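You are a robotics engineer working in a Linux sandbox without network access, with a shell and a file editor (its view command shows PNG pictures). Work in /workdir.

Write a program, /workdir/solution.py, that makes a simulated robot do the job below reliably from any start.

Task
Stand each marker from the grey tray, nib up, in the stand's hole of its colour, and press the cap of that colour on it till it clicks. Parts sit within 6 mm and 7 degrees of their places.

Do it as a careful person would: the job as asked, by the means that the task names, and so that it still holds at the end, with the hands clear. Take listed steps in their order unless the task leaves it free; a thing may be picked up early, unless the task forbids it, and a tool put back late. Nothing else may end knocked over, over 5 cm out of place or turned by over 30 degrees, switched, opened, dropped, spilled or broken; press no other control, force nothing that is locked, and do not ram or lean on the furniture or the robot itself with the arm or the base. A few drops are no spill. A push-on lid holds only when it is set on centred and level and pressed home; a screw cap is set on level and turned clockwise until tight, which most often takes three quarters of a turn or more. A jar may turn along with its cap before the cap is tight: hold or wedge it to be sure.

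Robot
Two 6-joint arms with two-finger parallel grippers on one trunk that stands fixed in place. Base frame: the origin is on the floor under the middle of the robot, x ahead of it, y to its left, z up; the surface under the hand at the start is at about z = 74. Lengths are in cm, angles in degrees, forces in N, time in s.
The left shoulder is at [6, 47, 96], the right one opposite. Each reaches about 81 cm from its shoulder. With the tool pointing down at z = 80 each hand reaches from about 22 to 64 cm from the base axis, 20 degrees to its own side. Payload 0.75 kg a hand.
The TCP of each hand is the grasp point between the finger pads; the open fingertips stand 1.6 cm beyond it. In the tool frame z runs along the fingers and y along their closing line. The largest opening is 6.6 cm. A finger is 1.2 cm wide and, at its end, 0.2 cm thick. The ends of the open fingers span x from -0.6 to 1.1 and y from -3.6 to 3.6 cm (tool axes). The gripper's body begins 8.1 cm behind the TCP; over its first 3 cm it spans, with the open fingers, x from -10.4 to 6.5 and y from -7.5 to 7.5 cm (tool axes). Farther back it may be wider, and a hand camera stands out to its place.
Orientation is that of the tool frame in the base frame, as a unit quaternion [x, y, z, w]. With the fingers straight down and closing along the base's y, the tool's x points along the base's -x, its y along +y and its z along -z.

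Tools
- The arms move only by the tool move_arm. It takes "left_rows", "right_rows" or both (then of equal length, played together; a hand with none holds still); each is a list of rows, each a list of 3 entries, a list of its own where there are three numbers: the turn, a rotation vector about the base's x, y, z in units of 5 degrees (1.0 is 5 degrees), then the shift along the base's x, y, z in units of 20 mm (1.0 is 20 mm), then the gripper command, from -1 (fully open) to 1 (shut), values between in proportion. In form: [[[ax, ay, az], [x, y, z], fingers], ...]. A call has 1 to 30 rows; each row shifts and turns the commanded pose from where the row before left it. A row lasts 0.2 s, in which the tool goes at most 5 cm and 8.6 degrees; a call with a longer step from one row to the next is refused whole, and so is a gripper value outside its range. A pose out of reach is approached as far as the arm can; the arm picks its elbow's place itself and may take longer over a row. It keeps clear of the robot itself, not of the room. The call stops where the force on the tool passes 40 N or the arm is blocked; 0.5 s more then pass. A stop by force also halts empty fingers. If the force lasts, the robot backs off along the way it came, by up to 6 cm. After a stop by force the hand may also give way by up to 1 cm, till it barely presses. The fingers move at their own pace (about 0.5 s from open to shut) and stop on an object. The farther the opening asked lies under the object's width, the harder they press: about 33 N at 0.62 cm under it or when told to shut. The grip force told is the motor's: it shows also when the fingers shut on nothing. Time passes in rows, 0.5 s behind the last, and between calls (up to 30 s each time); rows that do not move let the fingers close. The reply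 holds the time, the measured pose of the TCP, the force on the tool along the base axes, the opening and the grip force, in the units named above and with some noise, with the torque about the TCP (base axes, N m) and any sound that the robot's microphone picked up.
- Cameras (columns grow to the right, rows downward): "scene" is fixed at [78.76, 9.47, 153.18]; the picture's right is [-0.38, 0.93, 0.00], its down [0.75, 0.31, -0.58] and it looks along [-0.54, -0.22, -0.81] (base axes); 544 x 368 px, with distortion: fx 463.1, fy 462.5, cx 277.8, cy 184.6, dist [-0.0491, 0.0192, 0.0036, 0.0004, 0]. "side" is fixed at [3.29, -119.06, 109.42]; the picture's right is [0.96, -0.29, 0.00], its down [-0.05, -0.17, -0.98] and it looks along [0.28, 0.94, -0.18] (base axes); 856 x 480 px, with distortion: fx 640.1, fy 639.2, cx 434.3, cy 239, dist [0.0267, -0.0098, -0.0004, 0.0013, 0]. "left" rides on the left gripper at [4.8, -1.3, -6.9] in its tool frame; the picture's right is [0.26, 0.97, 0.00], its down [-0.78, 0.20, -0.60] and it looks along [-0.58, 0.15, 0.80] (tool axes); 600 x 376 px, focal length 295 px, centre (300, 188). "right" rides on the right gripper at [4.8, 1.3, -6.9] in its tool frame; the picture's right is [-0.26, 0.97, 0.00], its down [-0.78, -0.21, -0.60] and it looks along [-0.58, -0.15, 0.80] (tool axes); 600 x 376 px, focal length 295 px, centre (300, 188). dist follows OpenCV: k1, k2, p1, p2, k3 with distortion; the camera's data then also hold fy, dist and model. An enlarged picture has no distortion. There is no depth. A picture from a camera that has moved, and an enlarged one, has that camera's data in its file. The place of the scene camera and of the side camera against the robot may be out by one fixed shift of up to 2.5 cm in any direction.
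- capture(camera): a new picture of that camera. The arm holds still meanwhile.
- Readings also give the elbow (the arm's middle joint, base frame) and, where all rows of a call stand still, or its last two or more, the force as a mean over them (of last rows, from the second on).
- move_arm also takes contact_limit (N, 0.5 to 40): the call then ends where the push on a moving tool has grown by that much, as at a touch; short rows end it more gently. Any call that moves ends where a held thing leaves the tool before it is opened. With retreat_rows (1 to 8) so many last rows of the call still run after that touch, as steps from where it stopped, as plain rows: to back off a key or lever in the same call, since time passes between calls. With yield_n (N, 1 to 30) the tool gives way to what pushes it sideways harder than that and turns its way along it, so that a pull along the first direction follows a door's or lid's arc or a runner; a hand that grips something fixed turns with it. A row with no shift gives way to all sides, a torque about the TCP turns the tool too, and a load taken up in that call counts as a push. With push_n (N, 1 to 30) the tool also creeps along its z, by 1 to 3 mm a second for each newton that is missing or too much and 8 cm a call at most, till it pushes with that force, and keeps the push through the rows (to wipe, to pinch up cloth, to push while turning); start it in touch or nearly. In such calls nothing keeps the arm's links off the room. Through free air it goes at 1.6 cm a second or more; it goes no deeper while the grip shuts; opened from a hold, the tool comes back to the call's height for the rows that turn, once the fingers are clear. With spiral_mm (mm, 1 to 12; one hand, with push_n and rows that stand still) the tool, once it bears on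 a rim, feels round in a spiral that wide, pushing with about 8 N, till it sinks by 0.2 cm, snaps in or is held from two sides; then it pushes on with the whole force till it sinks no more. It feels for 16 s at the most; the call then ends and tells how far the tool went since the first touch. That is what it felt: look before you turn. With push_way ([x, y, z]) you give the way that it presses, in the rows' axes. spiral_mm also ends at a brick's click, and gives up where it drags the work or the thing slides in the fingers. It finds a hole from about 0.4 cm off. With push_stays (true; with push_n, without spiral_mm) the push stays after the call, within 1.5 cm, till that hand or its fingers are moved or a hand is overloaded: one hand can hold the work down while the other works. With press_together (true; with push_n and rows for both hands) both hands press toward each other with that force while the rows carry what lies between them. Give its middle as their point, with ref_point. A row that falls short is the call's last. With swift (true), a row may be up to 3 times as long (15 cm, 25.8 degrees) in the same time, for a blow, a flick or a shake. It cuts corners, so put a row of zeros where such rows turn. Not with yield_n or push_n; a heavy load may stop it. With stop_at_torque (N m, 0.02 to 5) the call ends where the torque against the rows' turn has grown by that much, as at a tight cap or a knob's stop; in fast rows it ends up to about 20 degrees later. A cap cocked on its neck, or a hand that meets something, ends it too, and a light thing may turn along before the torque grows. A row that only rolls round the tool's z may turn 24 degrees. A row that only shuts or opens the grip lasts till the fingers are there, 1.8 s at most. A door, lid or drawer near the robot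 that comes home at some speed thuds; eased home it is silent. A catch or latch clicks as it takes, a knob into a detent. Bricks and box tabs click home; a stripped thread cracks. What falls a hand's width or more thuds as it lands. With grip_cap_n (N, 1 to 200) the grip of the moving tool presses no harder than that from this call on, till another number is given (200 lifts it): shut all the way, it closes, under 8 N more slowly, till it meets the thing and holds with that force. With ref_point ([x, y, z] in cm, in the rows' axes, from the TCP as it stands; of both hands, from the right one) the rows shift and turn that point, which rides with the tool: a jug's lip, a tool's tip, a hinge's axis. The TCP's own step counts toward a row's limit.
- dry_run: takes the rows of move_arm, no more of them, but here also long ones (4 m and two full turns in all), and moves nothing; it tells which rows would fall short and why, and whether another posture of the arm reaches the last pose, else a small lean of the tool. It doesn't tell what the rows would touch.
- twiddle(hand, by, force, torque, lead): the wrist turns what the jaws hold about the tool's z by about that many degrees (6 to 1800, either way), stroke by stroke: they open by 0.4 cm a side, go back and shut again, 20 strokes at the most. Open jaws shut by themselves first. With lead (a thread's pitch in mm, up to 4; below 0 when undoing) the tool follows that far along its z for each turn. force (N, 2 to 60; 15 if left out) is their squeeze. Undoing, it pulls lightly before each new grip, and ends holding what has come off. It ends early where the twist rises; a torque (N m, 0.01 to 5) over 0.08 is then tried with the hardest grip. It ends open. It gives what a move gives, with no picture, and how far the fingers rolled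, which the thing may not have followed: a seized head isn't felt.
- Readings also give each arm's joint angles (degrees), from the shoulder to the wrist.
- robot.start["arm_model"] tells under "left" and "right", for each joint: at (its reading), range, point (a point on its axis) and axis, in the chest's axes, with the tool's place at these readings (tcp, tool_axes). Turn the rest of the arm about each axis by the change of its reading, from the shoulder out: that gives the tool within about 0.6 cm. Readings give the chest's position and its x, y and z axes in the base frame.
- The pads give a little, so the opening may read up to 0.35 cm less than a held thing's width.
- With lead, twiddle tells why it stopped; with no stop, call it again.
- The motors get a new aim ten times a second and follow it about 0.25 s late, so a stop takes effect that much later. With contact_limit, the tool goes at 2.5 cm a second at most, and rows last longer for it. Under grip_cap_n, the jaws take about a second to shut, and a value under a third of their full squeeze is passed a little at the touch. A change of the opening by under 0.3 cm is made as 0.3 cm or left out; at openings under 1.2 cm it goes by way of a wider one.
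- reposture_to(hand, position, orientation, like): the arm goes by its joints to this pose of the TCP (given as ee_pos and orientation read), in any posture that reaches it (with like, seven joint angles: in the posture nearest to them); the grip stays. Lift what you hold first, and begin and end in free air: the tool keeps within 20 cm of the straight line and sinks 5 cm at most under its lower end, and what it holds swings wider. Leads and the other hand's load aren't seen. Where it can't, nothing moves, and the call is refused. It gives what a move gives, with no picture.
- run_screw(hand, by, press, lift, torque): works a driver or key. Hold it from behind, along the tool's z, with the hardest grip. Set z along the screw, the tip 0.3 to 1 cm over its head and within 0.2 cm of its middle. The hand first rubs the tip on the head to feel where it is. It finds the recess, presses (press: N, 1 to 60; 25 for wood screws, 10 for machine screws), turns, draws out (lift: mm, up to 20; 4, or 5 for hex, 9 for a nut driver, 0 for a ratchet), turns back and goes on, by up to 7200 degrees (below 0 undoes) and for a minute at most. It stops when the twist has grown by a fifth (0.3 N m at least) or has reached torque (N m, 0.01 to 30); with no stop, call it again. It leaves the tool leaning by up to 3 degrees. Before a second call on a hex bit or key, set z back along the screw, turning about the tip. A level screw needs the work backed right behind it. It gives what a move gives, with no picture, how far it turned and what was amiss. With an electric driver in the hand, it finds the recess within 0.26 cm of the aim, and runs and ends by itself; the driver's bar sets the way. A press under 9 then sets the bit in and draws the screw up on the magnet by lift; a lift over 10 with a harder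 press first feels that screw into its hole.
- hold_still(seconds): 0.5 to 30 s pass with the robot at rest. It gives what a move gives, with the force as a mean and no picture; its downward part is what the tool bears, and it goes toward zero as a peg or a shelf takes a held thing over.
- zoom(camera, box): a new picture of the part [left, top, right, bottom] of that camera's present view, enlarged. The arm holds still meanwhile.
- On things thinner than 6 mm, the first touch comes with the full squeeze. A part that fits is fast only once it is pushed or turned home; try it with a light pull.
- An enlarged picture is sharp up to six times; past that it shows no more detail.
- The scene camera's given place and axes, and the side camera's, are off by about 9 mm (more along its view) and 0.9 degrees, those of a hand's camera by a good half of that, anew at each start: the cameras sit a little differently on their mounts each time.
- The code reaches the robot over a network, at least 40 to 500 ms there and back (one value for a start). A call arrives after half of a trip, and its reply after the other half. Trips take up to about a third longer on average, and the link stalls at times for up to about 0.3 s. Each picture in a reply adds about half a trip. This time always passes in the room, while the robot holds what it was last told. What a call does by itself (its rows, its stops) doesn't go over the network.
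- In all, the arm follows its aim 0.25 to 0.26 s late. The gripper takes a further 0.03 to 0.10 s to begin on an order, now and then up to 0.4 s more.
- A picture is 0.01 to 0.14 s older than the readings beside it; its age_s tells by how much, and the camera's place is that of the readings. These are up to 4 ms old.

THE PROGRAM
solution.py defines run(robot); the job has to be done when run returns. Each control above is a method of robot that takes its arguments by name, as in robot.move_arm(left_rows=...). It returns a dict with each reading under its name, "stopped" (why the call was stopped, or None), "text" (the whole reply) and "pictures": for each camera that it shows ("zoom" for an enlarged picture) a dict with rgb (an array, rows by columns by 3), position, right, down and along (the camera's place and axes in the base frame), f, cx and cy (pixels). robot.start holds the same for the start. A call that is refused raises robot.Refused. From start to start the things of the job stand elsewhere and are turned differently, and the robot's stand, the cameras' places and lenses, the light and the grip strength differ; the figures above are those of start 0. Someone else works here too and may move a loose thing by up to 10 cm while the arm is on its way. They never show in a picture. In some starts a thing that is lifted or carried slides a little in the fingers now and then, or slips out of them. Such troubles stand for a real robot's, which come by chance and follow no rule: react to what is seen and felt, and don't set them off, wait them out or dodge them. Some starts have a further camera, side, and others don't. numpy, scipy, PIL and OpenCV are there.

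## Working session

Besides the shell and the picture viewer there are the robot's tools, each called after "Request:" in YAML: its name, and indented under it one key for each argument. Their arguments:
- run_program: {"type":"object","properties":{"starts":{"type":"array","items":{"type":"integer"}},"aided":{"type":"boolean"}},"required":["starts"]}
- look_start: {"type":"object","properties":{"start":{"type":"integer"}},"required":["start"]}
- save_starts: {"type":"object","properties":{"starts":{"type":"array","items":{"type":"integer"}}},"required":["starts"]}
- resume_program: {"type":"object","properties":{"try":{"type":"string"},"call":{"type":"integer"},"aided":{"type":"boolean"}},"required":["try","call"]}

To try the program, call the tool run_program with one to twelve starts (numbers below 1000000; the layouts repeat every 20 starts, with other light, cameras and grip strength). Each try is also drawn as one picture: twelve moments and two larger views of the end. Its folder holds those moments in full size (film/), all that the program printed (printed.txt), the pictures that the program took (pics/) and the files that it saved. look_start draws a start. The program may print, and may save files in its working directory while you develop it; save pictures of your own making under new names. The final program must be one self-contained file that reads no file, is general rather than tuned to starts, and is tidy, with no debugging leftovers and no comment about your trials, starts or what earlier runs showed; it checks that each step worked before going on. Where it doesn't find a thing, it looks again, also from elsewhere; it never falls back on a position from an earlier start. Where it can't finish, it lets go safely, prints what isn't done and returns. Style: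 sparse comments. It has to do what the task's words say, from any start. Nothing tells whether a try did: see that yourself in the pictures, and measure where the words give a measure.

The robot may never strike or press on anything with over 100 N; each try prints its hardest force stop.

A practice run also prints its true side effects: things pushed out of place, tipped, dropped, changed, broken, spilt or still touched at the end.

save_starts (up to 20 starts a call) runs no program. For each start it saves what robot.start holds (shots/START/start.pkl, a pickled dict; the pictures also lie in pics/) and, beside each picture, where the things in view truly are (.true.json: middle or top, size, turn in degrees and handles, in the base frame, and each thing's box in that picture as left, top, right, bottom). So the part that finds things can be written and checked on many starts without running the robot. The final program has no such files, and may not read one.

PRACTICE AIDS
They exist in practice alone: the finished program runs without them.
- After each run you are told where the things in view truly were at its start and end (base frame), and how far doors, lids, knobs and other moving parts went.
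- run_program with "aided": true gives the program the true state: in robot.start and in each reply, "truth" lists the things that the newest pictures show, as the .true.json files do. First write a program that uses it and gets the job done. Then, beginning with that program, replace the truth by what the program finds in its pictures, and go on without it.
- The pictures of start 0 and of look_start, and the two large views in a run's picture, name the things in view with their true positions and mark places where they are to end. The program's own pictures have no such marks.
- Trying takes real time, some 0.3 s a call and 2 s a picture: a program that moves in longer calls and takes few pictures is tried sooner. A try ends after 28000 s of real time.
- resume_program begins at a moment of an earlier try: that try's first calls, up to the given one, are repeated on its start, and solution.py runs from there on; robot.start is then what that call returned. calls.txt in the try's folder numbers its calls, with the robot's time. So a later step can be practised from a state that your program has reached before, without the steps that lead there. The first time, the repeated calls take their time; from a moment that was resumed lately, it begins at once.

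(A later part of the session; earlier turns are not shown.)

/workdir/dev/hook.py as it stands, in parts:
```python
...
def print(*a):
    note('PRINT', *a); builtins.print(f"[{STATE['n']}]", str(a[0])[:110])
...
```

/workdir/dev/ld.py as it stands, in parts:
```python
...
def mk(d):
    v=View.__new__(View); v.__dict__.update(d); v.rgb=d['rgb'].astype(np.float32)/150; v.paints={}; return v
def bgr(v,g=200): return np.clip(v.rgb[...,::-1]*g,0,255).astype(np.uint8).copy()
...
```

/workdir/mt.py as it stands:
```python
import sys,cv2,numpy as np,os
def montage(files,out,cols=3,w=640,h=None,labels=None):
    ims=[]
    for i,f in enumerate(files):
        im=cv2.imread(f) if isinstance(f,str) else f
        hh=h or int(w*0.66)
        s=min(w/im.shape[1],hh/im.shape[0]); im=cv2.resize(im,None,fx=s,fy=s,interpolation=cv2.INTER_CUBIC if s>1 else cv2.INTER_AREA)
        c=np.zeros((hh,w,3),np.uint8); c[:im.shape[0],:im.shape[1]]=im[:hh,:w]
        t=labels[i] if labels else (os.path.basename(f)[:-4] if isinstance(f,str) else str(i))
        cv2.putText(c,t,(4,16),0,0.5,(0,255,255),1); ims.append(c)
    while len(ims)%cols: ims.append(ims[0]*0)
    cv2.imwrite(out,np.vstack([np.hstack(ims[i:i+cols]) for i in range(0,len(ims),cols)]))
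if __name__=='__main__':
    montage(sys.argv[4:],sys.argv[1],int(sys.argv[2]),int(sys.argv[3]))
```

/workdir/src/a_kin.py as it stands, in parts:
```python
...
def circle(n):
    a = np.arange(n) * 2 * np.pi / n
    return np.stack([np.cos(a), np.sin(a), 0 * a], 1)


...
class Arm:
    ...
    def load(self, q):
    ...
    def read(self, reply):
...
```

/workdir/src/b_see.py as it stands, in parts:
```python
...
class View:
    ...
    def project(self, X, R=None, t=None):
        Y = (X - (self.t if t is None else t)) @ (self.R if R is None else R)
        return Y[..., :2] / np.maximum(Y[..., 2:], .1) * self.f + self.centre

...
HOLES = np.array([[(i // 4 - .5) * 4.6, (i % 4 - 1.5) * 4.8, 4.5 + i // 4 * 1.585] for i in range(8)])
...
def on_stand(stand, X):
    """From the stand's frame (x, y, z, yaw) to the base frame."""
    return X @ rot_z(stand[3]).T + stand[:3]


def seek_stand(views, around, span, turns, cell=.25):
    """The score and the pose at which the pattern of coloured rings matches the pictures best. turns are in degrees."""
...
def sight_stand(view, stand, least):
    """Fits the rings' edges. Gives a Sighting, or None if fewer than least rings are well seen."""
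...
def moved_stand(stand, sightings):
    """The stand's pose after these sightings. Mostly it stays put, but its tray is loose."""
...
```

```bash
cd /workdir && cat src/c_parts.py src/d_plan.py; cat dev/hook.py dev/lg.sh
```

```text
# ---------------------------------------------------------------- markers and caps

# Length, radius and coloured bands of the sketch and the whiteboard kind. A band is a list of
# (place along the axis, radius); the axis points up when the part is in its place.
SHAPES = {
    'marker': [(13., .72, [[(2.49, .71), (4.32, .71)], [(-6.49, .66), (-4.91, .74)], [(6.01, .19), (6.49, .08)]]),
               (11.54, .79, [[(1.71, .78), (3.31, .78)], [(-5.75, .71), (-4.9, .75)], [(5.28, .27), (5.75, .11)]])],
    'cap': [(3.12, .73, [[(-1.56, .755), (1.42, .685), (1.56, .55)]]),
            (3.4, .79, [[(-1.7, .815), (1.58, .755), (1.7, .64)]])]}

Fit = namedtuple('Fit', 'quality centre axis')


def quality_of(fit):
    return fit.quality


class Part:
    def __init__(self, kind, colour):
        self.kind, self.colour, self.name = kind, colour, colour + ' ' + kind
        self.length, self.radius, self.bands = SHAPES[kind][COLOURS.index(colour) // 4]
        self.band_middles = [(band[0][0] + band[-1][0]) / 2 for band in self.bands[:2]]
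        self.centre = self.axis = None
        self.certainty = 0
        self.carried = self.placed = False
        self.missed_at = []

    def at(self, s):
        return self.centre + s * self.axis

    def lose(self):
        self.missed_at.append(self.centre)
        self.centre = None

    def note(self, fits, weight):
        """Takes one of two opposite fits as the pose. The certainty of which way it points adds up from look to look."""
        fit, opposite = fits
        margin = weight * (fit.quality - opposite.quality)
        if self.centre is not None and norm(fit.centre - self.centre) < 3:
            margin += self.certainty * round(fit.axis @ self.axis)
        _, self.centre, self.axis = fit if margin >= 0 else opposite
        self.certainty = abs(margin)

    def outline(self, centre, axis, view, bands, gap):
        """Points round the coloured bands as this camera sees them: places on the axis, offsets from it, pixel normals."""
        places, offsets, tangents, outward = [], [], [], []
        for band in bands:
            s, r = np.array(band).T
            eye = unit(view.t - centre - s.mean() * axis)
            across = unit(np.cross(axis, eye))
            front = np.cross(across, axis)
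            run = np.cumsum(np.r_[0, np.hypot(np.diff(s), np.diff(r))])
            t = np.linspace(.08, run[-1] - .08, int(run[-1] / gap) + 2)
            slope = np.interp(t + .02, run, np.c_[s, r] @ [1, 1j]) - np.interp(t - .02, run, np.c_[s, r] @ [1, 1j])
            for way in (across, -across):
                places.append(np.interp(t, run, s))
                offsets.append(np.outer(np.interp(t, run, r), way))
                tangents.append(np.outer(slope.real, axis) + np.outer(slope.imag, way))
                outward.append(np.tile(way, (len(t), 1)))
            for end, sign in ((0, -1), (-1, 1)):
                shows_face = abs(s[end]) > self.length / 2 - .1 and sign * ((view.t - centre) @ axis - s[end]) > 0
                bulge = -front if shows_face else front
                a = np.linspace(.6, np.pi - .6, int(2 * r[end] / gap) + 1)
                places.append(np.full(len(a), s[end]))
                offsets.append(r[end] * (np.outer(np.cos(a), across) + np.outer(np.sin(a), bulge)))
                tangents.append(np.outer(-np.sin(a), across) + np.outer(np.cos(a), bulge))
                outward.append(np.tile(sign * axis, (len(a), 1)))
        places, offsets = np.concatenate(places)[:, None], np.vstack(offsets)
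        X = centre + places * axis + offsets
        uv = view.project(X)
        normals = unit(view.project(X + .01 * unit(np.vstack(tangents))) - uv)[:, ::-1] * [1, -1]
        normals *= np.sign(((view.project(X + .01 * np.vstack(outward)) - uv) * normals).sum(1))[:, None]
        return places, offsets, normals

    def match(self, views, starts, shifts, bands):
        """Tries each (centre, axis) with each shift. Gives the best score, from 0 to 1, and its pose."""
        best = -1, None, None
        for centre, axis in starts:
            contrast = seen = 0
            for view in views:
                places, offsets, normals = self.outline(centre, axis, view, bands, .5)
                uv = view.project(centre + places * axis + offsets + shifts[:, None])
                step = normals * np.minimum(.22, norm(offsets, axis=1))[:, None] * view.scale(centre)
                paint, clear = view.paint(self.colour), view.clear(uv)
                contrast = contrast + clear * (view.sample(uv - step, paint) - view.sample(uv + step, paint))
                seen = seen + clear
            scores = (contrast / np.maximum(seen, 1)).mean(1)
            if scores.max() > best[0]:
                best = scores.max(), centre + shifts[scores.argmax()], axis
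        return best

    def nib_shown(self, views, centre, axis):
        """From 0 to 1: how clearly a speck of colour shows where a marker's nib should be."""
        patch = grid(self.length / 2 - np.arange(.1, .6, .15), np.arange(-6, 7) * .09)
        contrasts = [0]
        for view in views if self.kind == 'marker' else []:
            uv = view.project(centre + patch @ [axis, unit(np.cross(axis, view.t - centre))])
            if view.clear(uv).all():
                paint = strength(view.sample(uv), self.colour)
                contrasts.append(np.sort(paint[:, 4:9].max(1) - paint[:, [0, -1]].max(1))[-2:].mean())
        return max(contrasts)

    def fit(self, views, centre, axis, prior, reaches=(.5, .4, .25, .14, .12), bands=None):
        """Refines a pose on the edges of the coloured bands. prior(centre, axis) gives further misses in sigmas."""
        camera_error = np.tile([.04, .04, .2 if len(views) > 1 else .02], len(views))
        for reach in reaches:
            found, shown = [], 0
            for view in views:
                places, offsets, normals = self.outline(centre, axis, view, bands or self.bands, .12)
                uv = view.project(centre + places * axis + offsets)
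                scale = view.scale(centre + places * axis)
                pixels, good = view.rims(uv, normals, self.colour, max(2, reach * scale.mean()), .14 * scale.mean())
                clear = view.clear(uv)
                good &= clear & view.clear(pixels)
                shown += clear.sum()
                found.append([view] + [x[good] for x in (places, offsets, normals, pixels, np.hypot(.5, .025 * scale))])
            basis = np.linalg.svd(axis[None])[2][1:]

            def misses(x):
                c, a = centre + x[:3], unit(axis + x[3:5] @ basis)
                edges = [((v.project(c + s * a + off + v.R @ shift) - uv) * n).sum(1) / sigma
                         for (v, s, off, n, uv, sigma), shift in zip(found, x[5:].reshape(-1, 3))]
                return np.concatenate([soften(e, 1 + 30 * reach ** 2) for e in edges] + [2 * prior(c, a), x[5:] / camera_error])
            result = least_squares(misses, np.zeros(5 + 3 * len(views)), xtol=1e-3, ftol=1e-3, max_nfev=15)
            centre, axis = centre + result.x[:3], unit(axis + result.x[3:5] @ basis)
        support = np.exp(-.5 * result.fun[:sum(len(f[1]) for f in found)] ** 2).sum()
        return Fit(support / max(shown, 20), centre, axis)


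# ---------------------------------------------------------------- planning

HOLE_DEPTH, TRAY_FLOOR = 3.85, .4
TRAY = np.array([[-15.95, -30.95], [5.9, -30.95], [5.9, 30.95], [-15.95, 30.95]])
PEGS = grid([-8.6, -13.2], HOLES[:4, 1], [0]).reshape(-1, 3)
CRADLES = grid([-5.65, -12.85], [-27.5, -23, -18.5, -14, 14, 18.5, 23, 27.5], [.2]).reshape(-1, 3)
# Boxes: the stand's two tiers and the tray; then, square to the robot, the table and the things at its back.
BLOCKS = np.array([[[-4.6, -9.7, -1], [4.7, 9.7, HOLES[0, 2]]], [[0, -9.7, -1], [4.7, 9.7, HOLES[4, 2]]],
                   [[-16, -31, -9], [6, 31, -.4]]])
TABLE = np.array([[[-19.7, -99, -9], [99, 99, -.8]], [[12.5, -99, -9], [99, 99, 11]], [[19, -99, -9], [99, 99, 24]]])
PLATFORM = np.array([[[-40, -99, 0], [17, 99, 83.5]]])
SPOTS = grid([-13.2, -10.9, -8.6, -2.5, 0, 2.5], np.arange(-11, 12) * 2.4, [0]).reshape(-1, 3)
PAD_X, TIP = .4, FINGER[0, 0]
EASY = 3

# A part's middle and axis in the tool frame, its width between the fingers, the opening with which they
# pass round it, and the hand's turns about the part's axis at which they clear what the part rests on.
Hold = namedtuple('Hold', 'centre axis width opening spins')
Move = namedtuple('Move', 'cost arm hold p R gap')


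def shell(low, high, step=1.7):
    X = grid(*[np.linspace(a, b, int((b - a) / step) + 2) for a, b in zip(low, high)]).reshape(-1, 3)
    return X[(np.isclose(X, low) | np.isclose(X, high)).any(1)]


def finger_points():
    heights = np.r_[np.arange(TIP, -2, -.35), np.arange(-2.4, -7.5, -.7)]
    sections = np.array([np.interp(-heights, -FINGER[:, 0], column) for column in FINGER.T]).T
    return np.array([(x, side * y, z) for z, x0, x1, y0, y1 in sections for side in (1, -1)
                     for x in np.linspace(x0, x1, 4 if z > -1 else 6) for y in (y0 + 1e-3, y1)])


FINGER_POINTS = finger_points()
PALM_POINTS = np.vstack([shell([-3.3, -7.6, -10.3], [3.3, 7.6, -7.7]), shell([4.3, -2.6, -9.6], [6.6, 2.6, -7.2]),
                         shell([-11.6, -3.2, -15], [-4, 3.2, -9.7], 2.2)])


def hand_spheres(arm, q, opening, part=None, hold=None):
    """Centres and radii of spheres that stand for the hand, the forearm and what is held."""
    p, R, _, pivots = arm.frames(q)
    fingers = FINGER_POINTS + np.sign(FINGER_POINTS) * [0, opening / 2, 0]
    groups = [(p + fingers @ R.T, 0), (p + PALM_POINTS @ R.T, .6), (np.linspace(p - 13 * R[:, 2], pivots[3], 4), 4.2),
              (np.linspace(pivots[3], pivots[2], 10), 3.8)]
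    if part:
        along = np.linspace(-1, 1, 12)[:, None] * (part.length / 2 - part.radius / 2)
        groups.append((p + (hold.centre + along * hold.axis) @ R.T, part.radius))
    return np.vstack([X for X, _ in groups]), np.concatenate([np.full(len(X), r) for X, r in groups])


def arm_rods(arm):
    p, R, _, pivots = arm.frames(arm.q)
    w = arm.width / 2
    hand = [([PAD_X, s * (w + .3), .6], [0, s * (w + 1.2), -3], 1.2) for s in (1, -1)]
    hand += [([0, -w - .5, -5], [0, w + .5, -5], 3.2), ([0, -5.5, -9], [0, 5.5, -9], 3.8),
             ([5.2, 0, -8.5], [0, 0, -10], 2.4), ([-8.5, 0, -12.5], [0, 0, -13], 4.5), ([0, 0, -13], [0, 0, -HAND], 4.2)]
    if arm.held:
        part, hold = arm.held
        hand.append(rod_of(part, hold.centre, hold.axis))
    return [(p + R @ a, p + R @ b, r) for a, b, r in hand] + [(pivots[3], pivots[2], 4), (pivots[2], pivots[0], 5)]


def rod_of(part, centre, axis):
    half = axis * (part.length / 2 - .55 * part.radius)
    return centre - half, centre + half, part.radius


def box_gaps(X, boxes):
    d = np.maximum(boxes[:, 0] - X[:, None], X[:, None] - boxes[:, 1])
    return (np.sqrt((np.maximum(d, 0) ** 2).sum(2)) + np.minimum(d.max(2), 0)).min(1)


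class Room:
    """Distances to the furniture and to rods (end, end, radius). Up to x = free_to the table is known to be clear."""

    def __init__(self, stand, rods, free_to=0, tried=()):
        fixed = [(np.r_[a, z], np.r_[b, z], .27) for a, b in zip(TRAY, np.roll(TRAY, 1, 0)) for z in (0, .4)]
        fixed += [(p, p + .75 * UP, .44) for p in PEGS]
        fixed += [(p + [-.15, y, 0], p + [.15, y, .2], .25) for p in CRADLES for y in (-1, 1)]
        rods = [(on_stand(stand, a), on_stand(stand, b), r) for a, b, r in fixed] + rods
        self.stand, self.boxes = stand, np.vstack([TABLE + stand[:3], PLATFORM])
        self.boxes[1:3, 0, 0] += max(0, free_to - self.boxes[1, 0, 0])
        self.starts, ends, self.radii = (np.array(x) for x in zip(*rods))
        self.spans, self.tried = ends - self.starts, tried

    def rod_gaps(self, X):
        along = X @ self.spans.T - (self.starts * self.spans).sum(1)
        lengths = (self.spans ** 2).sum(1)
        t = np.clip(along / lengths, 0, 1)
        square = (X ** 2).sum(1)[:, None] - 2 * X @ self.starts.T + (self.starts ** 2).sum(1) + t * (t * lengths - 2 * along)
        return (np.sqrt(np.abs(square)) - self.radii).min(1)

    def gaps(self, X):
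        return np.minimum(self.rod_gaps(X), np.minimum(box_gaps(self.local(X), BLOCKS), box_gaps(X, self.boxes)))

    def local(self, X):
        return (X - self.stand[:3]) @ rot_z(self.stand[3])

    def on_tray(self, X):
        x = self.local(X)[:2]
        return (x > TRAY[0]).all() and (x < TRAY[2]).all()

    def floor(self, X):
        return self.stand[2] - (0 if self.on_tray(X) else TRAY_FLOOR)

    def resting(self, part, spot, axis):
        """The middle of a part that rests at that spot."""
        return np.r_[spot[:2], self.floor(spot) + (part.radius if is_lying(axis) else part.length / 2)]

    def clearance(self, arm, q, opening, *held):
        X, radii = hand_spheres(arm, q, opening, *held)
        return (self.gaps(X) - radii).min()


def is_lying(axis):
    return abs(axis[2]) < .7


def tool_pose(hold, centre, axis, spin):
    """The tool's pose that puts a held part there. spin turns the hand about the part's axis."""
    def frame(a, towards):
        n = unit(towards - (towards @ a) * a)
        return np.array([a, n, np.cross(a, n)]).T
    R = turn(axis * spin) @ frame(axis, -UP if is_lying(axis) else level(0)) @ frame(hold.axis, UP).T
    return centre - R @ hold.centre, R


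def side_holds(part, axis):
    """Holds across the part, as (cost, hold). tilt is the tool's pitch once the part stands upright.

    In a tight spot one finger may brush down the side of a cap, which rolls away from it.
    """
    lying, cap = is_lying(axis), part.kind == 'cap'
    tilts = rad([-10, 0, 10, 20, 30, 42]) if lying else rad([30, 45, 60]) * np.sign(axis[2])
    places = [0, -.45, .45, -.9, .9] if cap else 6.5 - part.length / 2 + np.array([0, 1.2, -1.2])
    gaps = [(.55, 0, 0), (.3, 0, .75), (.4, .37, 1.1), (.4, -.37, 1.1)][:4 if cap and lying else 2]
    leans = rad([0, 10] if lying else [0])
    for tilt, flip, place, lean, (slack, aside, cost) in itertools.product(tilts, (1, -1), places, leans, gaps):
        opening = 2 * (part.radius + slack)
        depth = (part.radius - .12 - .55 * abs(np.sin(tilt)) - (opening / 2 + .2) * lean) / np.cos(tilt) if lying else .9
        a = np.array([-flip * np.cos(tilt), 0, -np.sin(tilt)])
        cost += (abs(tilt - tilts[len(tilts) // 2]) * 2 + (flip < 0) * .7 + .8 * (place - places[0]) ** 2 + 5 * lean
                 + 8 * max(0, .42 - depth))
        spins = ([lean, -lean] if lean else [0]) if lying else rad(np.arange(0, 360, 15))
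        if depth > .2:
            yield cost, Hold(np.array([PAD_X, aside, TIP - depth]) - place * a, a, 2 * part.radius, opening, spins)


def end_holds(part):
    """Holds from end to end, to draw a cap out of a tight spot."""
    for tilt, flip, shift, slack in itertools.product(rad([0, 14, 28, 40]), (1, -1), (0, -.25, .25, -.45, .45), (.55, .3)):
        depth = (part.radius - .12 - .55 * np.sin(tilt)) / np.cos(tilt)
        centre, spins = np.array([PAD_X + shift, 0, TIP - depth]), [tilt, -tilt] if tilt else [0]
        cost = 1 + tilt + 7 * shift ** 2 + (.55 - slack) * 3
        yield cost, Hold(centre, np.array([0., flip, 0]), part.length, part.length + 2 * slack, spins)


def is_endwise(hold):
    return abs(hold.axis[1]) > .5


def best_move(room, arm, hold, centre, axis, lift=4, least=.12, like=None):
    """The cheapest way to shut the hand on a part there, or None. like keeps it near those tool axes."""
    best = None
    for spin in hold.spins:
        p, R = tool_pose(hold, centre, axis, spin)
        q = arm.solve(p, R)
        above = None if q is None else arm.solve(p + lift * UP, R)
        if above is None or like is not None and norm(turn_of(R @ like.T)) > rad(25):
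            continue
        margin = min((q - LOWEST).min(), (HIGHEST - q).min(), (above - LOWEST).min())
        cost = 5 * max(0, .25 - margin)
        cost += sum(move.arm is arm and norm(move.p - p) < 1.5 and norm(move.R - R) < .2 for move in room.tried)
        if best and cost >= best.cost:
            continue
        gap = room.clearance(arm, q, hold.opening)
        if gap > least:
            gap = min(gap, room.clearance(arm, q, hold.width))
        cost += 4 * max(0, .7 - gap) ** 2 + 6 * max(0, .25 - gap)
        if gap > least and (not best or cost < best.cost) and room.clearance(arm, (3 * q + above) / 4, hold.opening) > least:
            best = Move(cost, arm, hold, p, R, gap)
    return best


def plan_pick(room, arms, centre, axis, holds, onward=lambda arm, hold: 0, least=.12):
    """The cheapest pick, counting the onward cost of each hold, or None."""
    best = Move(np.inf, *[None] * 5)
    for (cost, hold), arm in itertools.product(sorted(holds, key=lambda h: h[0]), arms):
        if cost >= best.cost:
            break
        move = best_move(room, arm, hold, centre, axis, least=least)
        if move and cost + move.cost < best.cost:
            best = min(best, move._replace(cost=cost + move.cost + onward(arm, hold)), key=cost_of)
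    return best if best.arm else None


def cost_of(move):
    return move.cost if move else np.inf


def plan_place(room, arm, part, hold, centre):
    """How to bring a held part upright to that place, or None. A marker may be let go before it is right down."""
    covers_mouth = (np.array([PAD_X, 0, 1]) - hold.centre) @ hold.axis < .85 - part.length / 2
    if is_endwise(hold) or covers_mouth:
        return None
    hold = hold._replace(centre=hold.centre * [1, 0, 1], opening=2 * part.radius + .8,
                         spins=-arm.side * rad([15, 25, 5, 35, -5, 45, -15, 55, 65, 80]))
    best = None
    for short in (0, 1, 1.8) if part.kind == 'marker' else (0,):
        if .4 * short < cost_of(best):
            move = best_move(room, arm, hold, centre + short * UP, UP, HOLE_DEPTH + 1.5 - short, .25)
            best = min(best, move and move._replace(cost=move.cost + .4 * short), key=cost_of)
    return best


def resting_places(room, part, lying):
    """Free places on the tray, as (cost, centre, axis), the roomiest first."""
    places = []
    for spot, axis in itertools.product(on_stand(room.stand, SPOTS), circle(12) if lying else [UP]):
        centre = room.resting(part, spot, axis)
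        X = np.linspace(*rod_of(part, centre, axis)[:2], 12)
        gap = min(room.rod_gaps(X).min(), box_gaps(room.local(X), BLOCKS[:1]).min() - .5) - part.radius
        if gap > .5:
            places.append((max(0, 2.5 - gap), centre, axis))
    return sorted(places, key=lambda place: place[0])


# ================= development hooks
import pickle, time, traceback, builtins
np.set_printoptions(precision=2, suppress=True, linewidth=190)
OUT = open('log.txt', 'w'); STATE = dict(n=0, t=0, truth={}, k=0); KEEP = True
def note(*a):
    builtins.print(f"[{STATE['n']} {STATE['t']:.0f}s]", *a, file=OUT, flush=True)
def print(*a):
    note('PRINT', *a); builtins.print(f"[{STATE['n']}]", str(a[0])[:110])
class Proxy:
    def __init__(s, r): s.r = r; s.start = r.start; s.Refused = r.Refused; s.take(r.start)
    def take(s, rep):
        for t in rep.get('truth') or []:
            STATE['truth'][t['name']] = t
    def __getattr__(s, name):
        def call(**k):
            rep = getattr(s.r, name)(**k); STATE['n'] += 1; STATE['t'] = rep.get('time', STATE['t']); s.take(rep)
            extra = {x: rep[x] for x in rep if name != 'zoom' and x not in ('pictures', 'text', 'truth', 'stopped', 'time') and not x.startswith(('left', 'right', 'chest', 'taken', 'stop'))}
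            if name == 'move_arm':
                h = 'left' if 'left_rows' in k else 'right'; F = np.array(rep[h + '_contact_force'])
                if rep.get('stopped') or extra or norm(F) > 9: note(name, h, rep.get('stopped') or '', extra or '', 'F', F, 'w', rep[h + '_gripper_width'])
            elif extra: note(name, extra)
            return rep
        return call
def true_pose(part):
    for n, t in STATE['truth'].items():
        w = n.split()
        if w[0] == part.colour and w[-1] == part.kind: return t
def overlay(tag, part, fit, views, bands=None):
    ims = []
    for v in views[:3]:
        im = np.clip(v.rgb[..., ::-1] * 200, 0, 255).astype(np.uint8).copy()
        e = cv2.morphologyEx(v.free, cv2.MORPH_GRADIENT, np.ones((2, 2), np.uint8)); im[e > 0] = (0, 160, 255)
        if fit:
            s, o, n = part.outline(fit.centre, fit.axis, v, bands or part.bands, .15)
            for u in np.clip(v.project(fit.centre + s * fit.axis + o), -999, 999): cv2.circle(im, (int(u[0] * 8), int(u[1] * 8)), 7, (255, 255, 0), -1, cv2.LINE_AA, 3)
        ims.append(cv2.resize(im, (600, 376)))
    cv2.imwrite(f"o{STATE['n']:04d}_{tag}_{part.colour}_{part.kind}.jpg", np.hstack(ims))
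def report(tag, part, fit, more=''):
    t = true_pose(part)
    if not fit: return note(tag, part.name, 'NONE', t and t['centre'])
    s = f"q {fit.quality:.2f} c {fit.centre} yaw {deg(heading(fit.axis)):.0f} tilt {deg(np.arccos(np.clip(fit.axis[2], -1, 1))):.1f}"
    if t: s += f" | err {fit.centre - t['centre']} tyaw {t['yaw']} ttilt {t.get('tilt')}"
    note(tag, part.name, s, more)
def packed(views):
    return [{k: (np.clip(x * 150, 0, 255).astype(np.uint8) if k == 'rgb' else x) for k, x in v.__dict__.items() if k not in ('arm', 'paints')} for v in views]
def keep(tag, part, views, *args):
    if KEEP: pickle.dump((tag, part.kind, part.colour, packed(views), args, true_pose(part)), open(f"v{STATE['n']:04d}_{tag}_{part.colour}_{part.kind}.pkl", 'wb'))
_any, _near, _held, _standing, _cal = find_anywhere, find_near, find_held, find_standing, calibrate
def find_anywhere(part, views, room):
    if STATE.get('sv') != STATE['n']:
        STATE['sv'] = STATE['n']; note('survey views', len(views))
        if KEEP: pickle.dump((packed(views), room.stand, dict(STATE['truth'])), open(f"s{STATE['n']:04d}.pkl", 'wb'))
    STATE['quiet'] = True; f = list(_any(part, views, room)); STATE['quiet'] = False; return f
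_note = Part.note
def noted(s, fits, weight):
    _note(s, fits, weight)
    report('survey' if weight < 1 else 'near', s, Fit(fits[0].quality, s.centre, s.axis), f'cert {s.certainty:.2f} m {fits[0].quality - fits[1].quality:.2f}')
Part.note = noted
def find_near(part, views, room, *a):
    f = _near(part, views, room, *a)
    if not STATE.get('quiet'):
        if not f or f[0].quality <= .5: report('near-bad', part, f and f[0])
        overlay('near', part, f and f[0], views); keep('near', part, views, room.stand, *a)
    return f
def find_held(part, hold, views, p, R):
    f = _held(part, hold, views, p, R); report('held', part, f, f"slid {(f.centre - p) @ R - hold.centre} {deg(np.cross(hold.axis, f.axis @ R))}"); overlay('held', part, f, views)
    keep('held', part, views, tuple(hold), p, R)
    return f
def find_standing(part, views, mouth, centre):
    f = _standing(part, views, mouth, centre); report('standing', part, f, f"off {f.centre - centre}"); overlay('stand', part, f, views, part.bands[::2])
    keep('standing', part, views, mouth, centre)
    return f
def calibrate(arms, stand, sightings):
    r = _cal(arms, stand, sightings); STATE['cal'] = (len(sightings), r); return r
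_settle = Arm.settle
def settle(s, p, R, point=np.zeros(3), *a, **k):
    n = STATE['n']; r = _settle(s, p, R, point, *a, **k); p0, R0 = s.pose()
    if norm(s.miss(p, R, point)) > .3 or STATE['n'] - n > 3: note('settle', STATE['n'] - n, p0 + R0 @ point - p - R @ point, round(deg(norm(turn_of(R @ R0.T))), 2))
    return r
Arm.settle = settle
def traced(name, show=lambda *a: '', after=None):
    f = getattr(Job, name)
    def g(s, *a, **k):
        if show: note('>', name, show(s, *a))
        try: r = f(s, *a, **k)
        except Trouble as e: note('!', name, e); raise
        if after: note('<', name, after(r, s, *a))
        return r
    setattr(Job, name, g)
def about(m):
    h = m.hold
    return f"{m.arm.name} cost {m.cost:.1f} gap {m.gap:.2f} open {h.opening:.2f} c {h.centre} " + ('end' if abs(h.axis[1]) > .5 else f"tilt {deg(np.arcsin(-h.axis[2])):.0f}{' flip' if h.axis[0] > 0 else ''}") + f" q {deg(m.arm.solve(m.p, m.R)).round()}"
traced('take', lambda s, part, m: part.name + ' ' + about(m), lambda r, s, part, m: m.arm.width)
traced('let_go', lambda s, arm, *a: f"{arm.width} {arm.pose()[0]} {deg(arm.q).round()}")
traced('survey', lambda s, *a: STATE.get('cal') if not s.surveys else '')
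traced('press_home', lambda s, part: part.name)
traced('inspect_goal', None, lambda r, s, part: f'{part.name} {r:.2f}')
traced('look_aside', lambda s, arm, part, a: part.name, lambda r, *a: r)
_track = Job.track_stand
def track(s, views, near=False):
    old = s.stand; r = _track(s, views, near)
    if near or not r or len(views) < 3 or s.stand is not old: note('stand', '' if near else f'wide{len(views)}', (s.stand - old) * [1, 1, 1, 8] if r else 'unseen')
    if KEEP and not r: pickle.dump((packed(views), old, near), open(f"u{STATE['n']:04d}.pkl", 'wb'))
    return r
Job.track_stand = track
traced('shift', lambda s, part: part.name)
traced('put_down', lambda s, arm: arm.held[0].name, lambda r, s, arm: '')
traced('bring', None, lambda r, s, arm, end, *a: f"{end} high {r:.2f}")
_run = run
def run(robot):
    t0 = time.process_time()
    try: _run(Proxy(robot))
    except Exception:
        traceback.print_exc(file=OUT); builtins.print(traceback.format_exc()[-400:])
    note('cpu', time.process_time() - t0); OUT.close()
#!/bin/bash
grep -v "survey [a-z]* [mc]\|   F \[\|\] ! \|survey views" runs/$1/log.txt | awk -F'[][ ]' -v a=$2 -v b=$3 '($2>=a && $2<=b)' | cut -c1-${4:-175}
```

```bash
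cd /workdir && dev/lg.sh 023_start124 280 380; ls runs/023_start124/u0*; cat dev/trk.py; cat dev/fault.py; cat dev/ld.py
```

```text
[283 751s] < take 1.51
[287 760s] PRINT INJECT drop black marker at [49.67 16.38 86.35]
[287 760s] PRINT the held thing left the tool
[293 777s] standing black marker q 0.08 c [57.82  5.87 82.44] yaw -122 tilt 0.0 | err [ 11.62 -13.03   7.24] tyaw 90.0 ttilt 90 off [ 0.   -0.03 -0.02]
[293 777s] < inspect_goal black marker inf
[293 777s] > survey 
[329 862s] near black marker q 0.95 c [46.79 19.09 75.26] yaw 0 tilt 90.2 | err [0.59 0.19 0.06] tyaw 90.0 ttilt 90 cert 0.81 m 0.72
[329 862s] > take black marker left cost 0.8 gap 0.27 open 2.18 c [1.12 0.   1.09] tilt 10 q [-31.  51.  67.  -6.  70. -29.]
[337 879s] settle 6 [-0.04  0.04 -0.02] 0.6
[340 885s] < take 1.51
[345 903s] stand  unseen
[347 903s] stand wide2 unseen
[349 909s] stand  unseen
[351 909s] stand wide2 unseen
[353 915s] stand  unseen
[355 915s] stand wide2 unseen
[355 915s] PRINT the black marker does not go in
[356 919s] > put_down black marker
[364 945s] < put_down 
[364 945s] > survey 
runs/023_start124/u0189.pkl
runs/023_start124/u0224.pkl
runs/023_start124/u0345.pkl
runs/023_start124/u0347.pkl
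runs/023_start124/u0349.pkl
runs/023_start124/u0351.pkl
runs/023_start124/u0353.pkl
runs/023_start124/u0355.pkl
runs/023_start124/u0467.pkl
runs/023_start124/u0469.pkl
runs/023_start124/u0498.pkl
runs/023_start124/u0500.pkl
runs/023_start124/u0504.pkl
runs/023_start124/u0506.pkl
runs/023_start124/u0510.pkl
runs/023_start124/u0512.pkl
exec(open('dev/ld.py').read())
from multiprocessing import Pool
def one(fn):
  D,stand,T=pickle.load(open(fn,'rb')); V=[mk(d) for d in D]; rng=np.random.default_rng(1); out=[]
  n=sum(t['centre'][2]>79 for k,t in T.items() if k.endswith('marker')); t0=time.time()
  W=Workplace.__new__(Workplace); W.parts={}; W.arms=[]; W.tried=[]
  for views in (V,V[:len(V)//2],V[len(V)//2:]):
    for d in (np.zeros(4),np.r_[4,-4,0,rad(5)],np.r_[-6,8,0,rad(-14)]):
      W.stand=stand+d; r=W.track_stand(views); out.append(f"{norm((W.stand-stand)*[1,1,1,8]):.2f}" if r else '----')
  return f"{fn[5:]} n{n} {time.time()-t0:.0f}s "+' '.join(out)
if __name__=='__main__':
  for l in Pool(2).imap(one,sys.argv[1:]): print(l,flush=True)


# ================= fault injection (development only)
RNG = np.random.default_rng(); FAULT = dict(drop=set(RNG.choice(14, 3, replace=False) + 2), shift={int(RNG.integers(3, 15))}, n=0)
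_go, _fetch = Job.go, Job.fetch
def fetch(s, part):
    m = _fetch(s, part); FAULT['n'] += 1; FAULT['now'] = FAULT['n'] in FAULT['drop']
    if FAULT['n'] in FAULT['shift'] and not FAULT['now']:
        d = np.r_[level(RNG.uniform(0, 6.3))[:2] * RNG.uniform(3, 7), 0, rad(RNG.uniform(-8, 8))]; room = s.room(); new = s.stand + d
        for p in s.parts.values():
            if p.centre is not None and room.on_tray(p.centre): p.centre, p.axis = on_stand(new, room.local(p.centre)), rot_z(d[3]) @ p.axis
        s.stand = new; print('INJECT shift', d); note('shift', d)
        m = plan_place(s.room(s.marker_of(part)), m.arm, part, m.arm.held[1], s.goal(part))
        if not m: raise Trouble('injected shift unreachable')
    return m
def go(s, arm, path):
    if arm.held and FAULT.get('now'):
        FAULT['now'] = False; k = int(RNG.uniform(.05, .9) * len(path)) + 1; _go(s, arm, path[:k])
        arm.grip(3.5); arm.grip(0); print(f'INJECT drop {arm.held[0].name} at {arm.pose()[0]}')
        raise Trouble('the held thing left the tool')
    _go(s, arm, path)
Job.fetch, Job.go = fetch, go
import sys,pickle,glob,time; sys.path.insert(0,'.')
exec(''.join(open(f).read() for f in sorted(glob.glob('src/[a-z]_*.py'))))
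from mt import montage
np.set_printoptions(precision=2,suppress=True,linewidth=190)
def mk(d):
    v=View.__new__(View); v.__dict__.update(d); v.rgb=d['rgb'].astype(np.float32)/150; v.paints={}; return v
def bgr(v,g=200): return np.clip(v.rgb[...,::-1]*g,0,255).astype(np.uint8).copy()
def draw(v,part,f,bands=None):
    im=bgr(v); e=cv2.morphologyEx(v.free,cv2.MORPH_GRADIENT,np.ones((2,2),np.uint8)); im[e>0]=(0,160,255)
    if f:
        s,o,n=part.outline(f.centre,f.axis,v,bands or part.bands,.15)
        for u in np.clip(v.project(f.centre+s*f.axis+o),-999,999): cv2.circle(im,(int(u[0]*8),int(u[1]*8)),6,(255,255,0),-1,cv2.LINE_AA,3)
    return im
```

```bash
cd /workdir && dev/lg.sh 023_start132 55 125; ls runs/023_start132/ | head -50
```

```text
[80 213s] near red marker q 1.16 c [41.44 26.2  75.1 ] yaw -0 tilt 90.0 | err [-0.06  0.2  -0.1 ] tyaw -90.0 ttilt 90 cert 1.30 m 1.16
[80 213s] > take red marker left cost 0.2 gap 0.50 open 2.68 c [1.09 0.   1.29] tilt 20 q [-25.  44.  85.  -9.  70. -21.]
[85 222s] < take 1.38
[90 239s] stand  [ 0.01 -0.04  0.   -0.01]
[92 239s] held red marker q 0.04 c [52.04 -3.76 87.45] yaw -8 tilt 0.1 | err [ 0.24  0.34 -6.85] tyaw -119.0 ttilt 2 slid [ 0.13 -0.   -0.03] [ 0.04 -0.11 -0.11]
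[94 242s] stand  [ 0.01 -0.01  0.    0.  ]
[96 242s] held red marker q 0.05 c [52.05 -3.77 87.43] yaw -31 tilt 0.1 | err [ 0.25  0.33 -6.87] tyaw -119.0 ttilt 2 slid [ 0.14 -0.01 -0.02] [ 0.03 -0.06 -0.08]
[98 246s] stand  [-0.01  0.01  0.   -0.  ]
[100 246s] held red marker q 0.05 c [52.03 -3.75 87.42] yaw -36 tilt 0.2 | err [ 0.23  0.35 -6.98] tyaw -119.0 ttilt 2 slid [ 0.17 -0.   -0.03] [ 0.02 -0.01 -0.06]
[100 246s] PRINT the red marker does not go in
[101 248s] > put_down red marker
[108 270s] < put_down 
[108 270s] > survey 
calls.txt
film
film.png
log.txt
o0080_near_red_marker.jpg
o0092_held_red_marker.jpg
o0096_held_red_marker.jpg
o0100_held_red_marker.jpg
o0146_near_red_marker.jpg
o0158_held_red_marker.jpg
o0165_stand_red_marker.jpg
o0170_near_red_cap.jpg
o0188_held_red_cap.jpg
o0188_stand_red_marker.jpg
o0202_stand_red_cap.jpg
o0206_near_blue_marker.jpg
o0264_near_blue_marker.jpg
o0277_held_blue_marker.jpg
o0284_stand_blue_marker.jpg
o0289_near_blue_cap.jpg
o0299_held_blue_cap.jpg
o0299_stand_blue_marker.jpg
o0313_stand_blue_cap.jpg
o0318_near_green_marker.jpg
o0374_near_green_marker.jpg
o0386_held_green_marker.jpg
o0394_stand_green_marker.jpg
o0399_near_green_cap.jpg
o0401_near_green_cap.jpg
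o0418_near_green_cap.jpg
o0429_held_green_cap.jpg
o0429_stand_green_marker.jpg
o0441_stand_green_cap.jpg
o0446_near_black_marker.jpg
o0462_held_black_marker.jpg
o0471_stand_black_marker.jpg
o0477_near_black_cap.jpg
o0490_held_black_cap.jpg
o0490_stand_black_marker.jpg
o0504_stand_black_cap.jpg
o0509_near_orange_cap.jpg
o0511_near_orange_cap.jpg
o0530_near_purple_marker.jpg
o0544_held_purple_marker.jpg
o0552_stand_purple_marker.jpg
o0557_near_purple_cap.jpg
o0560_near_purple_cap.jpg
o0575_held_purple_cap.jpg
o0575_stand_purple_marker.jpg
o0581_held_purple_cap.jpg
```

```bash
cd /workdir && cat > dev/us.py <<'E'
exec(open('dev/ld.py').read())
ims=[]
for fn in sys.argv[2:]:
    D,stand,near=pickle.load(open(fn,'rb'))
    for d in D:
        v=mk(d); im=bgr(v)
        for h in HOLES:
            for u in v.project(on_stand(stand,h+circle(24)*1.72)): cv2.circle(im,(int(u[0]),int(u[1])),1,(255,255,0),-1)
        cv2.putText(im,fn[-9:],(5,20),0,.7,(0,0,255),2); ims.append(cv2.resize(im,(600,376)))
while len(ims)%3: ims.append(ims[0]*0)
cv2.imwrite(sys.argv[1],np.vstack([np.hstack(ims[i:i+3]) for i in range(0,len(ims),3)]))
E
python3 dev/us.py view/us1.jpg runs/023_start124/u03*.pkl; python3 mt.py view/a1.jpg 1 1800 runs/023_start132/o0080_near_red_marker.jpg runs/023_start132/o0092_held_red_marker.jpg; grep -n "stand \|INJECT" runs/023_start124/log.txt | head -60; sed -n 78,92p runs/023_start132/calls.txt | cut -c1-200
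```

```text
45:[94 292s] stand  [-0.01 -0.03  0.   -0.01]
66:[132 395s] stand  [0.03 0.02 0.   0.01]
81:[164 470s] stand  [-0.02  0.04  0.    0.01]
94:[189 534s] stand  unseen
95:[191 534s] stand wide2 [0. 0. 0. 0.]
110:[224 616s] stand  unseen
111:[226 616s] stand wide2 [0. 0. 0. 0.]
123:[254 690s] stand  [-0.02 -0.05  0.   -0.02]
146:[287 760s] PRINT INJECT drop black marker at [49.67 16.38 86.35]
176:[345 903s] stand  unseen
177:[347 903s] stand wide2 unseen
178:[349 909s] stand  unseen
179:[351 909s] stand wide2 unseen
180:[353 915s] stand  unseen
181:[355 915s] stand wide2 unseen
211:[413 1069s] PRINT INJECT drop black marker at [48.45  5.06 93.42]
245:[467 1207s] stand  unseen
246:[469 1207s] stand wide2 unseen
247:[471 1213s] stand  [0.05 0.02 0.   0.  ]
262:[494 1271s] PRINT INJECT shift [2.92 0.76 0.   0.08]
265:[498 1287s] stand  unseen
266:[500 1287s] stand wide2 unseen
268:[504 1294s] stand  unseen
269:[506 1294s] stand wide2 unseen
271:[510 1302s] stand  unseen
272:[512 1302s] stand wide2 unseen
286:[543 1380s] stand wide8 [-2.97 -0.71  0.   -0.64]
326:[605 1540s] PRINT INJECT drop purple marker at [57.28 12.61 89.44]
444:[824 2067s] stand  [-0.01 -0.04  0.   -0.  ]
460:[853 2144s] stand  [-0.02  0.03  0.    0.  ]
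478:[886 2225s] stand  [ 0.05 -0.02  0.    0.  ]
493:[914 2296s] stand  [ 0.02 -0.02  0.   -0.  ]
509:[944 2371s] stand  [-0.01 -0.02  0.   -0.  ]
527:[993 2512s] stand  [ 0.    0.03  0.   -0.  ]
566:[1068 2693s] stand  unseen
567:[1070 2693s] stand wide2 unseen
78 194.6 s capture
79 213.2 s move_arm
80 213.3 s zoom
81 214.7 s move_arm
82 217.5 s move_arm
83 219.5 s move_arm
84 220.9 s move_arm
85 222.1 s move_arm
86 224.5 s move_arm
87 228.8 s move_arm
88 233.1 s move_arm
89 238.9 s move_arm
90 239.0 s zoom
91 239.2 s zoom
92 239.4 s capture
```

View /workdir/view/us1.jpg

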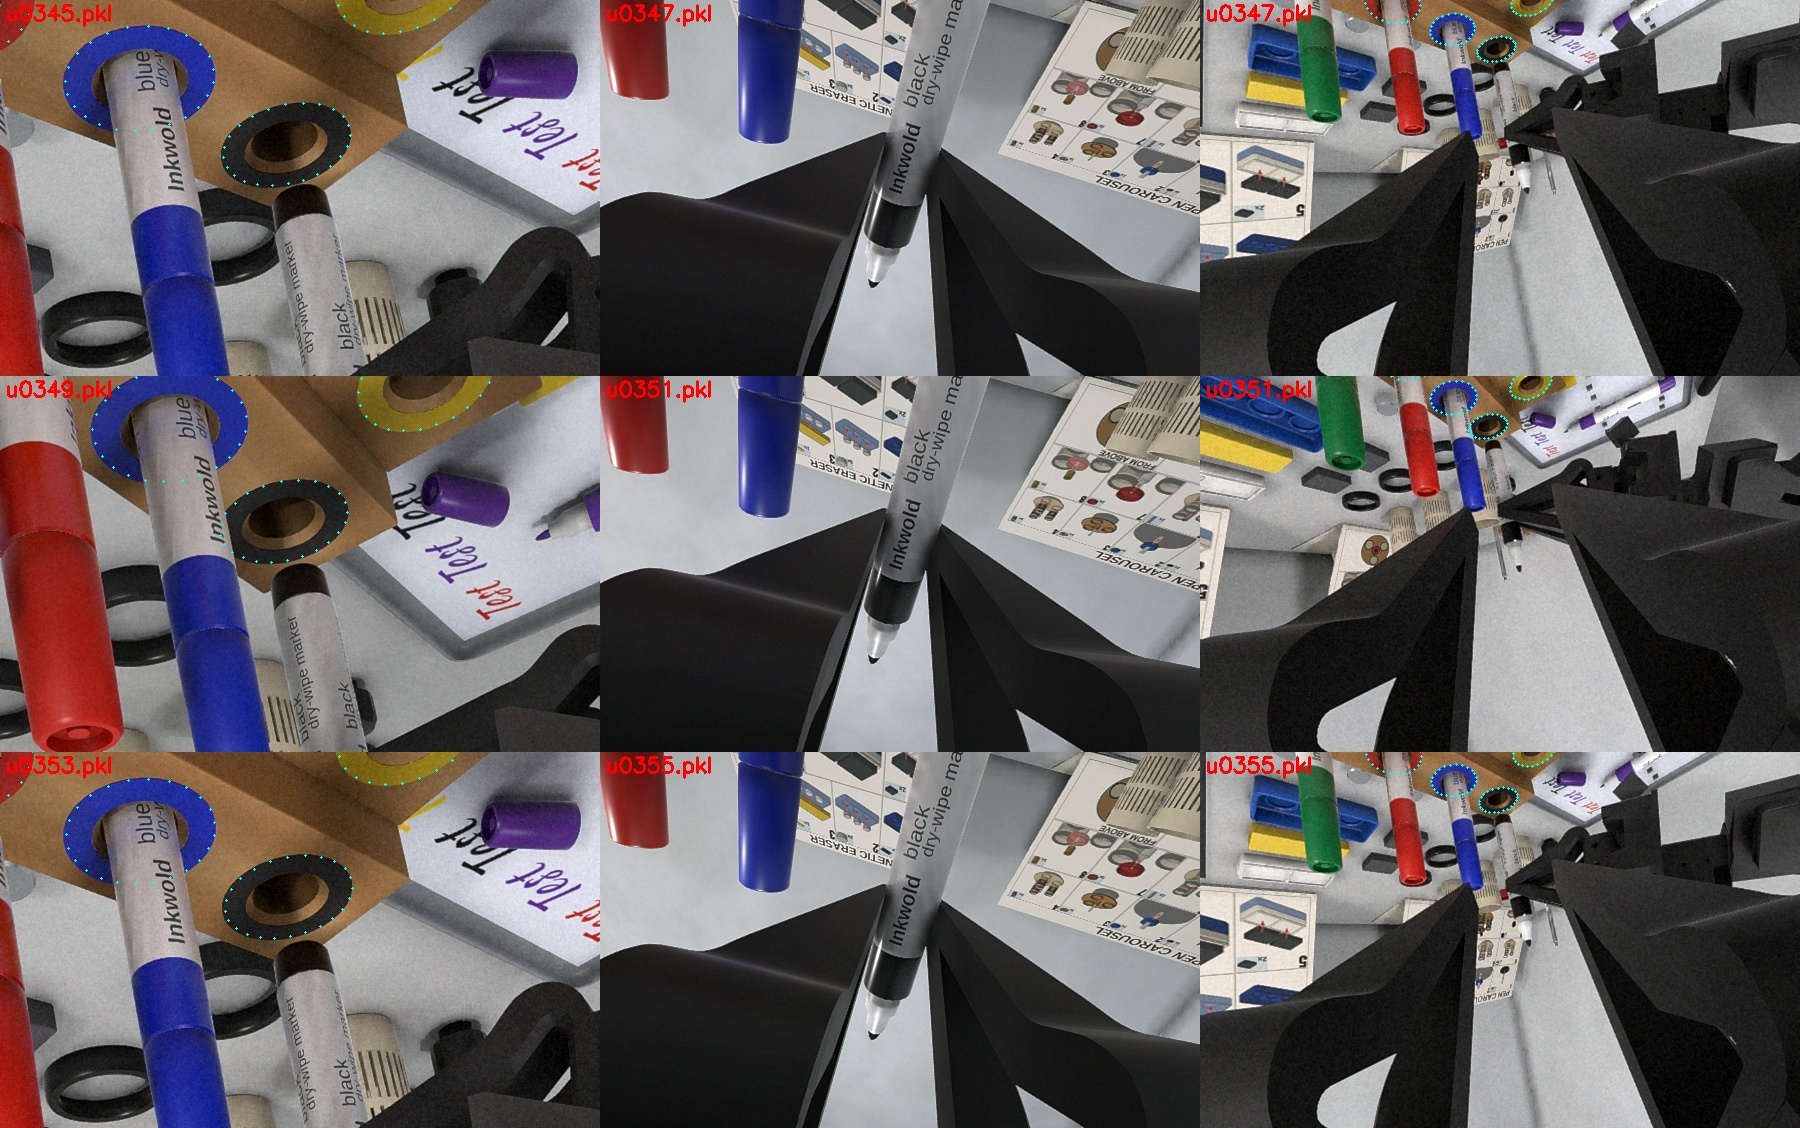

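View /workdir/view/a1.jpg

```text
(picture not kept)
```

```bash
cd /workdir && cat > dev/us2.py <<'E'
exec(open('dev/ld.py').read())
for fn in sys.argv[1:]:
    D,stand,near=pickle.load(open(fn,'rb')); V=[mk(d) for d in D]
    span, turns, rings, noise = (1, [0], 1, 0) if near else (12, np.arange(-20, 21, 2), 2, .3)
    sc,rough=seek_stand(V,stand,span,turns)
    out=[]
    for r in (stand,rough):
        S=[s for s in (sight_stand(v,r,rings) for v in V) if s]
        out.append((int(sum(s.seen.sum() for s in S)), (moved_stand(stand,S)-stand)*[1,1,1,8] if S else None))
    print(fn[5:],near,f'{sc:.1f}',(rough-stand)*[1,1,1,8],out)
E
ls runs/*/u0*.pkl | wc -l; python3 dev/us2.py runs/023*/u0*.pkl 2>&1 | cut -c1-170
```

```text
33
023_start120/u0329.pkl True 2.4 [0. 0. 0. 0.] [(0, None), (0, None)]
023_start120/u0359.pkl True 1.6 [0. 0. 0. 0.] [(0, None), (0, None)]
023_start120/u0361.pkl False 2.5 [6.25 4.25 0.   1.95] [(4, array([ 0.03, -0.01,  0.  ,  0.02])), (0, None)]
023_start120/u0445.pkl True 2.0 [-1.    0.75  0.    0.  ] [(0, None), (0, None)]
023_start121/u0376.pkl True 1.6 [0.   0.25 0.   0.  ] [(0, None), (0, None)]
023_start121/u0782.pkl True 0.1 [0.25 0.75 0.   0.  ] [(0, None), (0, None)]
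023_start123/u0247.pkl True 0.0 [ 0.5 -0.5  0.   0. ] [(0, None), (0, None)]
023_start123/u0345.pkl True 2.4 [0. 0. 0. 0.] [(0, None), (0, None)]
023_start123/u0410.pkl True 1.6 [0.25 0.25 0.   0.  ] [(0, None), (0, None)]
023_start124/u0189.pkl True 2.2 [ 0.   -0.25  0.    0.  ] [(0, None), (0, None)]
023_start124/u0224.pkl True 2.5 [0. 0. 0. 0.] [(0, None), (0, None)]
023_start124/u0345.pkl True 1.6 [0. 0. 0. 0.] [(0, None), (0, None)]
023_start124/u0347.pkl False 2.5 [6.   3.5  0.   0.84] [(4, array([0.03, 0.01, 0.  , 0.  ])), (0, None)]
023_start124/u0349.pkl True 1.4 [0. 0. 0. 0.] [(0, None), (0, None)]
023_start124/u0351.pkl False 2.6 [3.75 3.5  0.   2.79] [(3, array([ 0.02, -0.  ,  0.  , -0.  ])), (0, None)]
023_start124/u0353.pkl True 1.5 [0. 0. 0. 0.] [(0, None), (0, None)]
023_start124/u0355.pkl False 2.4 [6.25 3.5  0.   0.84] [(3, array([ 0.02, -0.02,  0.  , -0.  ])), (0, None)]
023_start124/u0467.pkl True 1.5 [0. 0. 0. 0.] [(0, None), (0, None)]
023_start124/u0469.pkl False 2.4 [6.25 3.5  0.   0.84] [(4, array([ 0.04, -0.01,  0.  ,  0.  ])), (0, None)]
023_start124/u0498.pkl True 0.8 [0.75 0.75 0.   0.  ] [(0, None), (0, None)]
023_start124/u0500.pkl False 2.2 [3.   2.   0.   2.23] [(0, None), (0, None)]
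023_start124/u0504.pkl True 0.1 [-0.5   0.75  0.    0.  ] [(0, None), (0, None)]
023_start124/u0506.pkl False 2.3 [1.5  6.   0.   2.51] [(0, None), (0, None)]
023_start124/u0510.pkl True 0.8 [0.75 0.75 0.   0.  ] [(0, None), (0, None)]
023_start124/u0512.pkl False 2.1 [2.75 2.   0.   2.23] [(0, None), (0, None)]
023_start129/u0346.pkl True 3.4 [0. 0. 0. 0.] [(0, None), (0, None)]
023_start129/u0404.pkl True 0.1 [ 0.75 -1.    0.    0.  ] [(0, None), (0, None)]
023_start129/u0514.pkl True 1.6 [0. 0. 0. 0.] [(0, None), (0, None)]
023_start129/u0516.pkl False 2.3 [4.25 2.25 0.   2.51] [(2, array([-0., -0.,  0., -0.])), (0, None)]
023_start132/u0184.pkl True 3.3 [0. 0. 0. 0.] [(0, None), (0, None)]
023_start132/u0217.pkl True 0.5 [ 0.75 -1.    0.    0.  ] [(0, None), (0, None)]
023_start132/u0456.pkl True 1.6 [0. 0. 0. 0.] [(0, None), (0, None)]
023_start132/u0458.pkl False 2.3 [5.   1.75 0.   2.79] [(4, array([-0.01, -0.01,  0.  , -0.01])), (0, None)]
```

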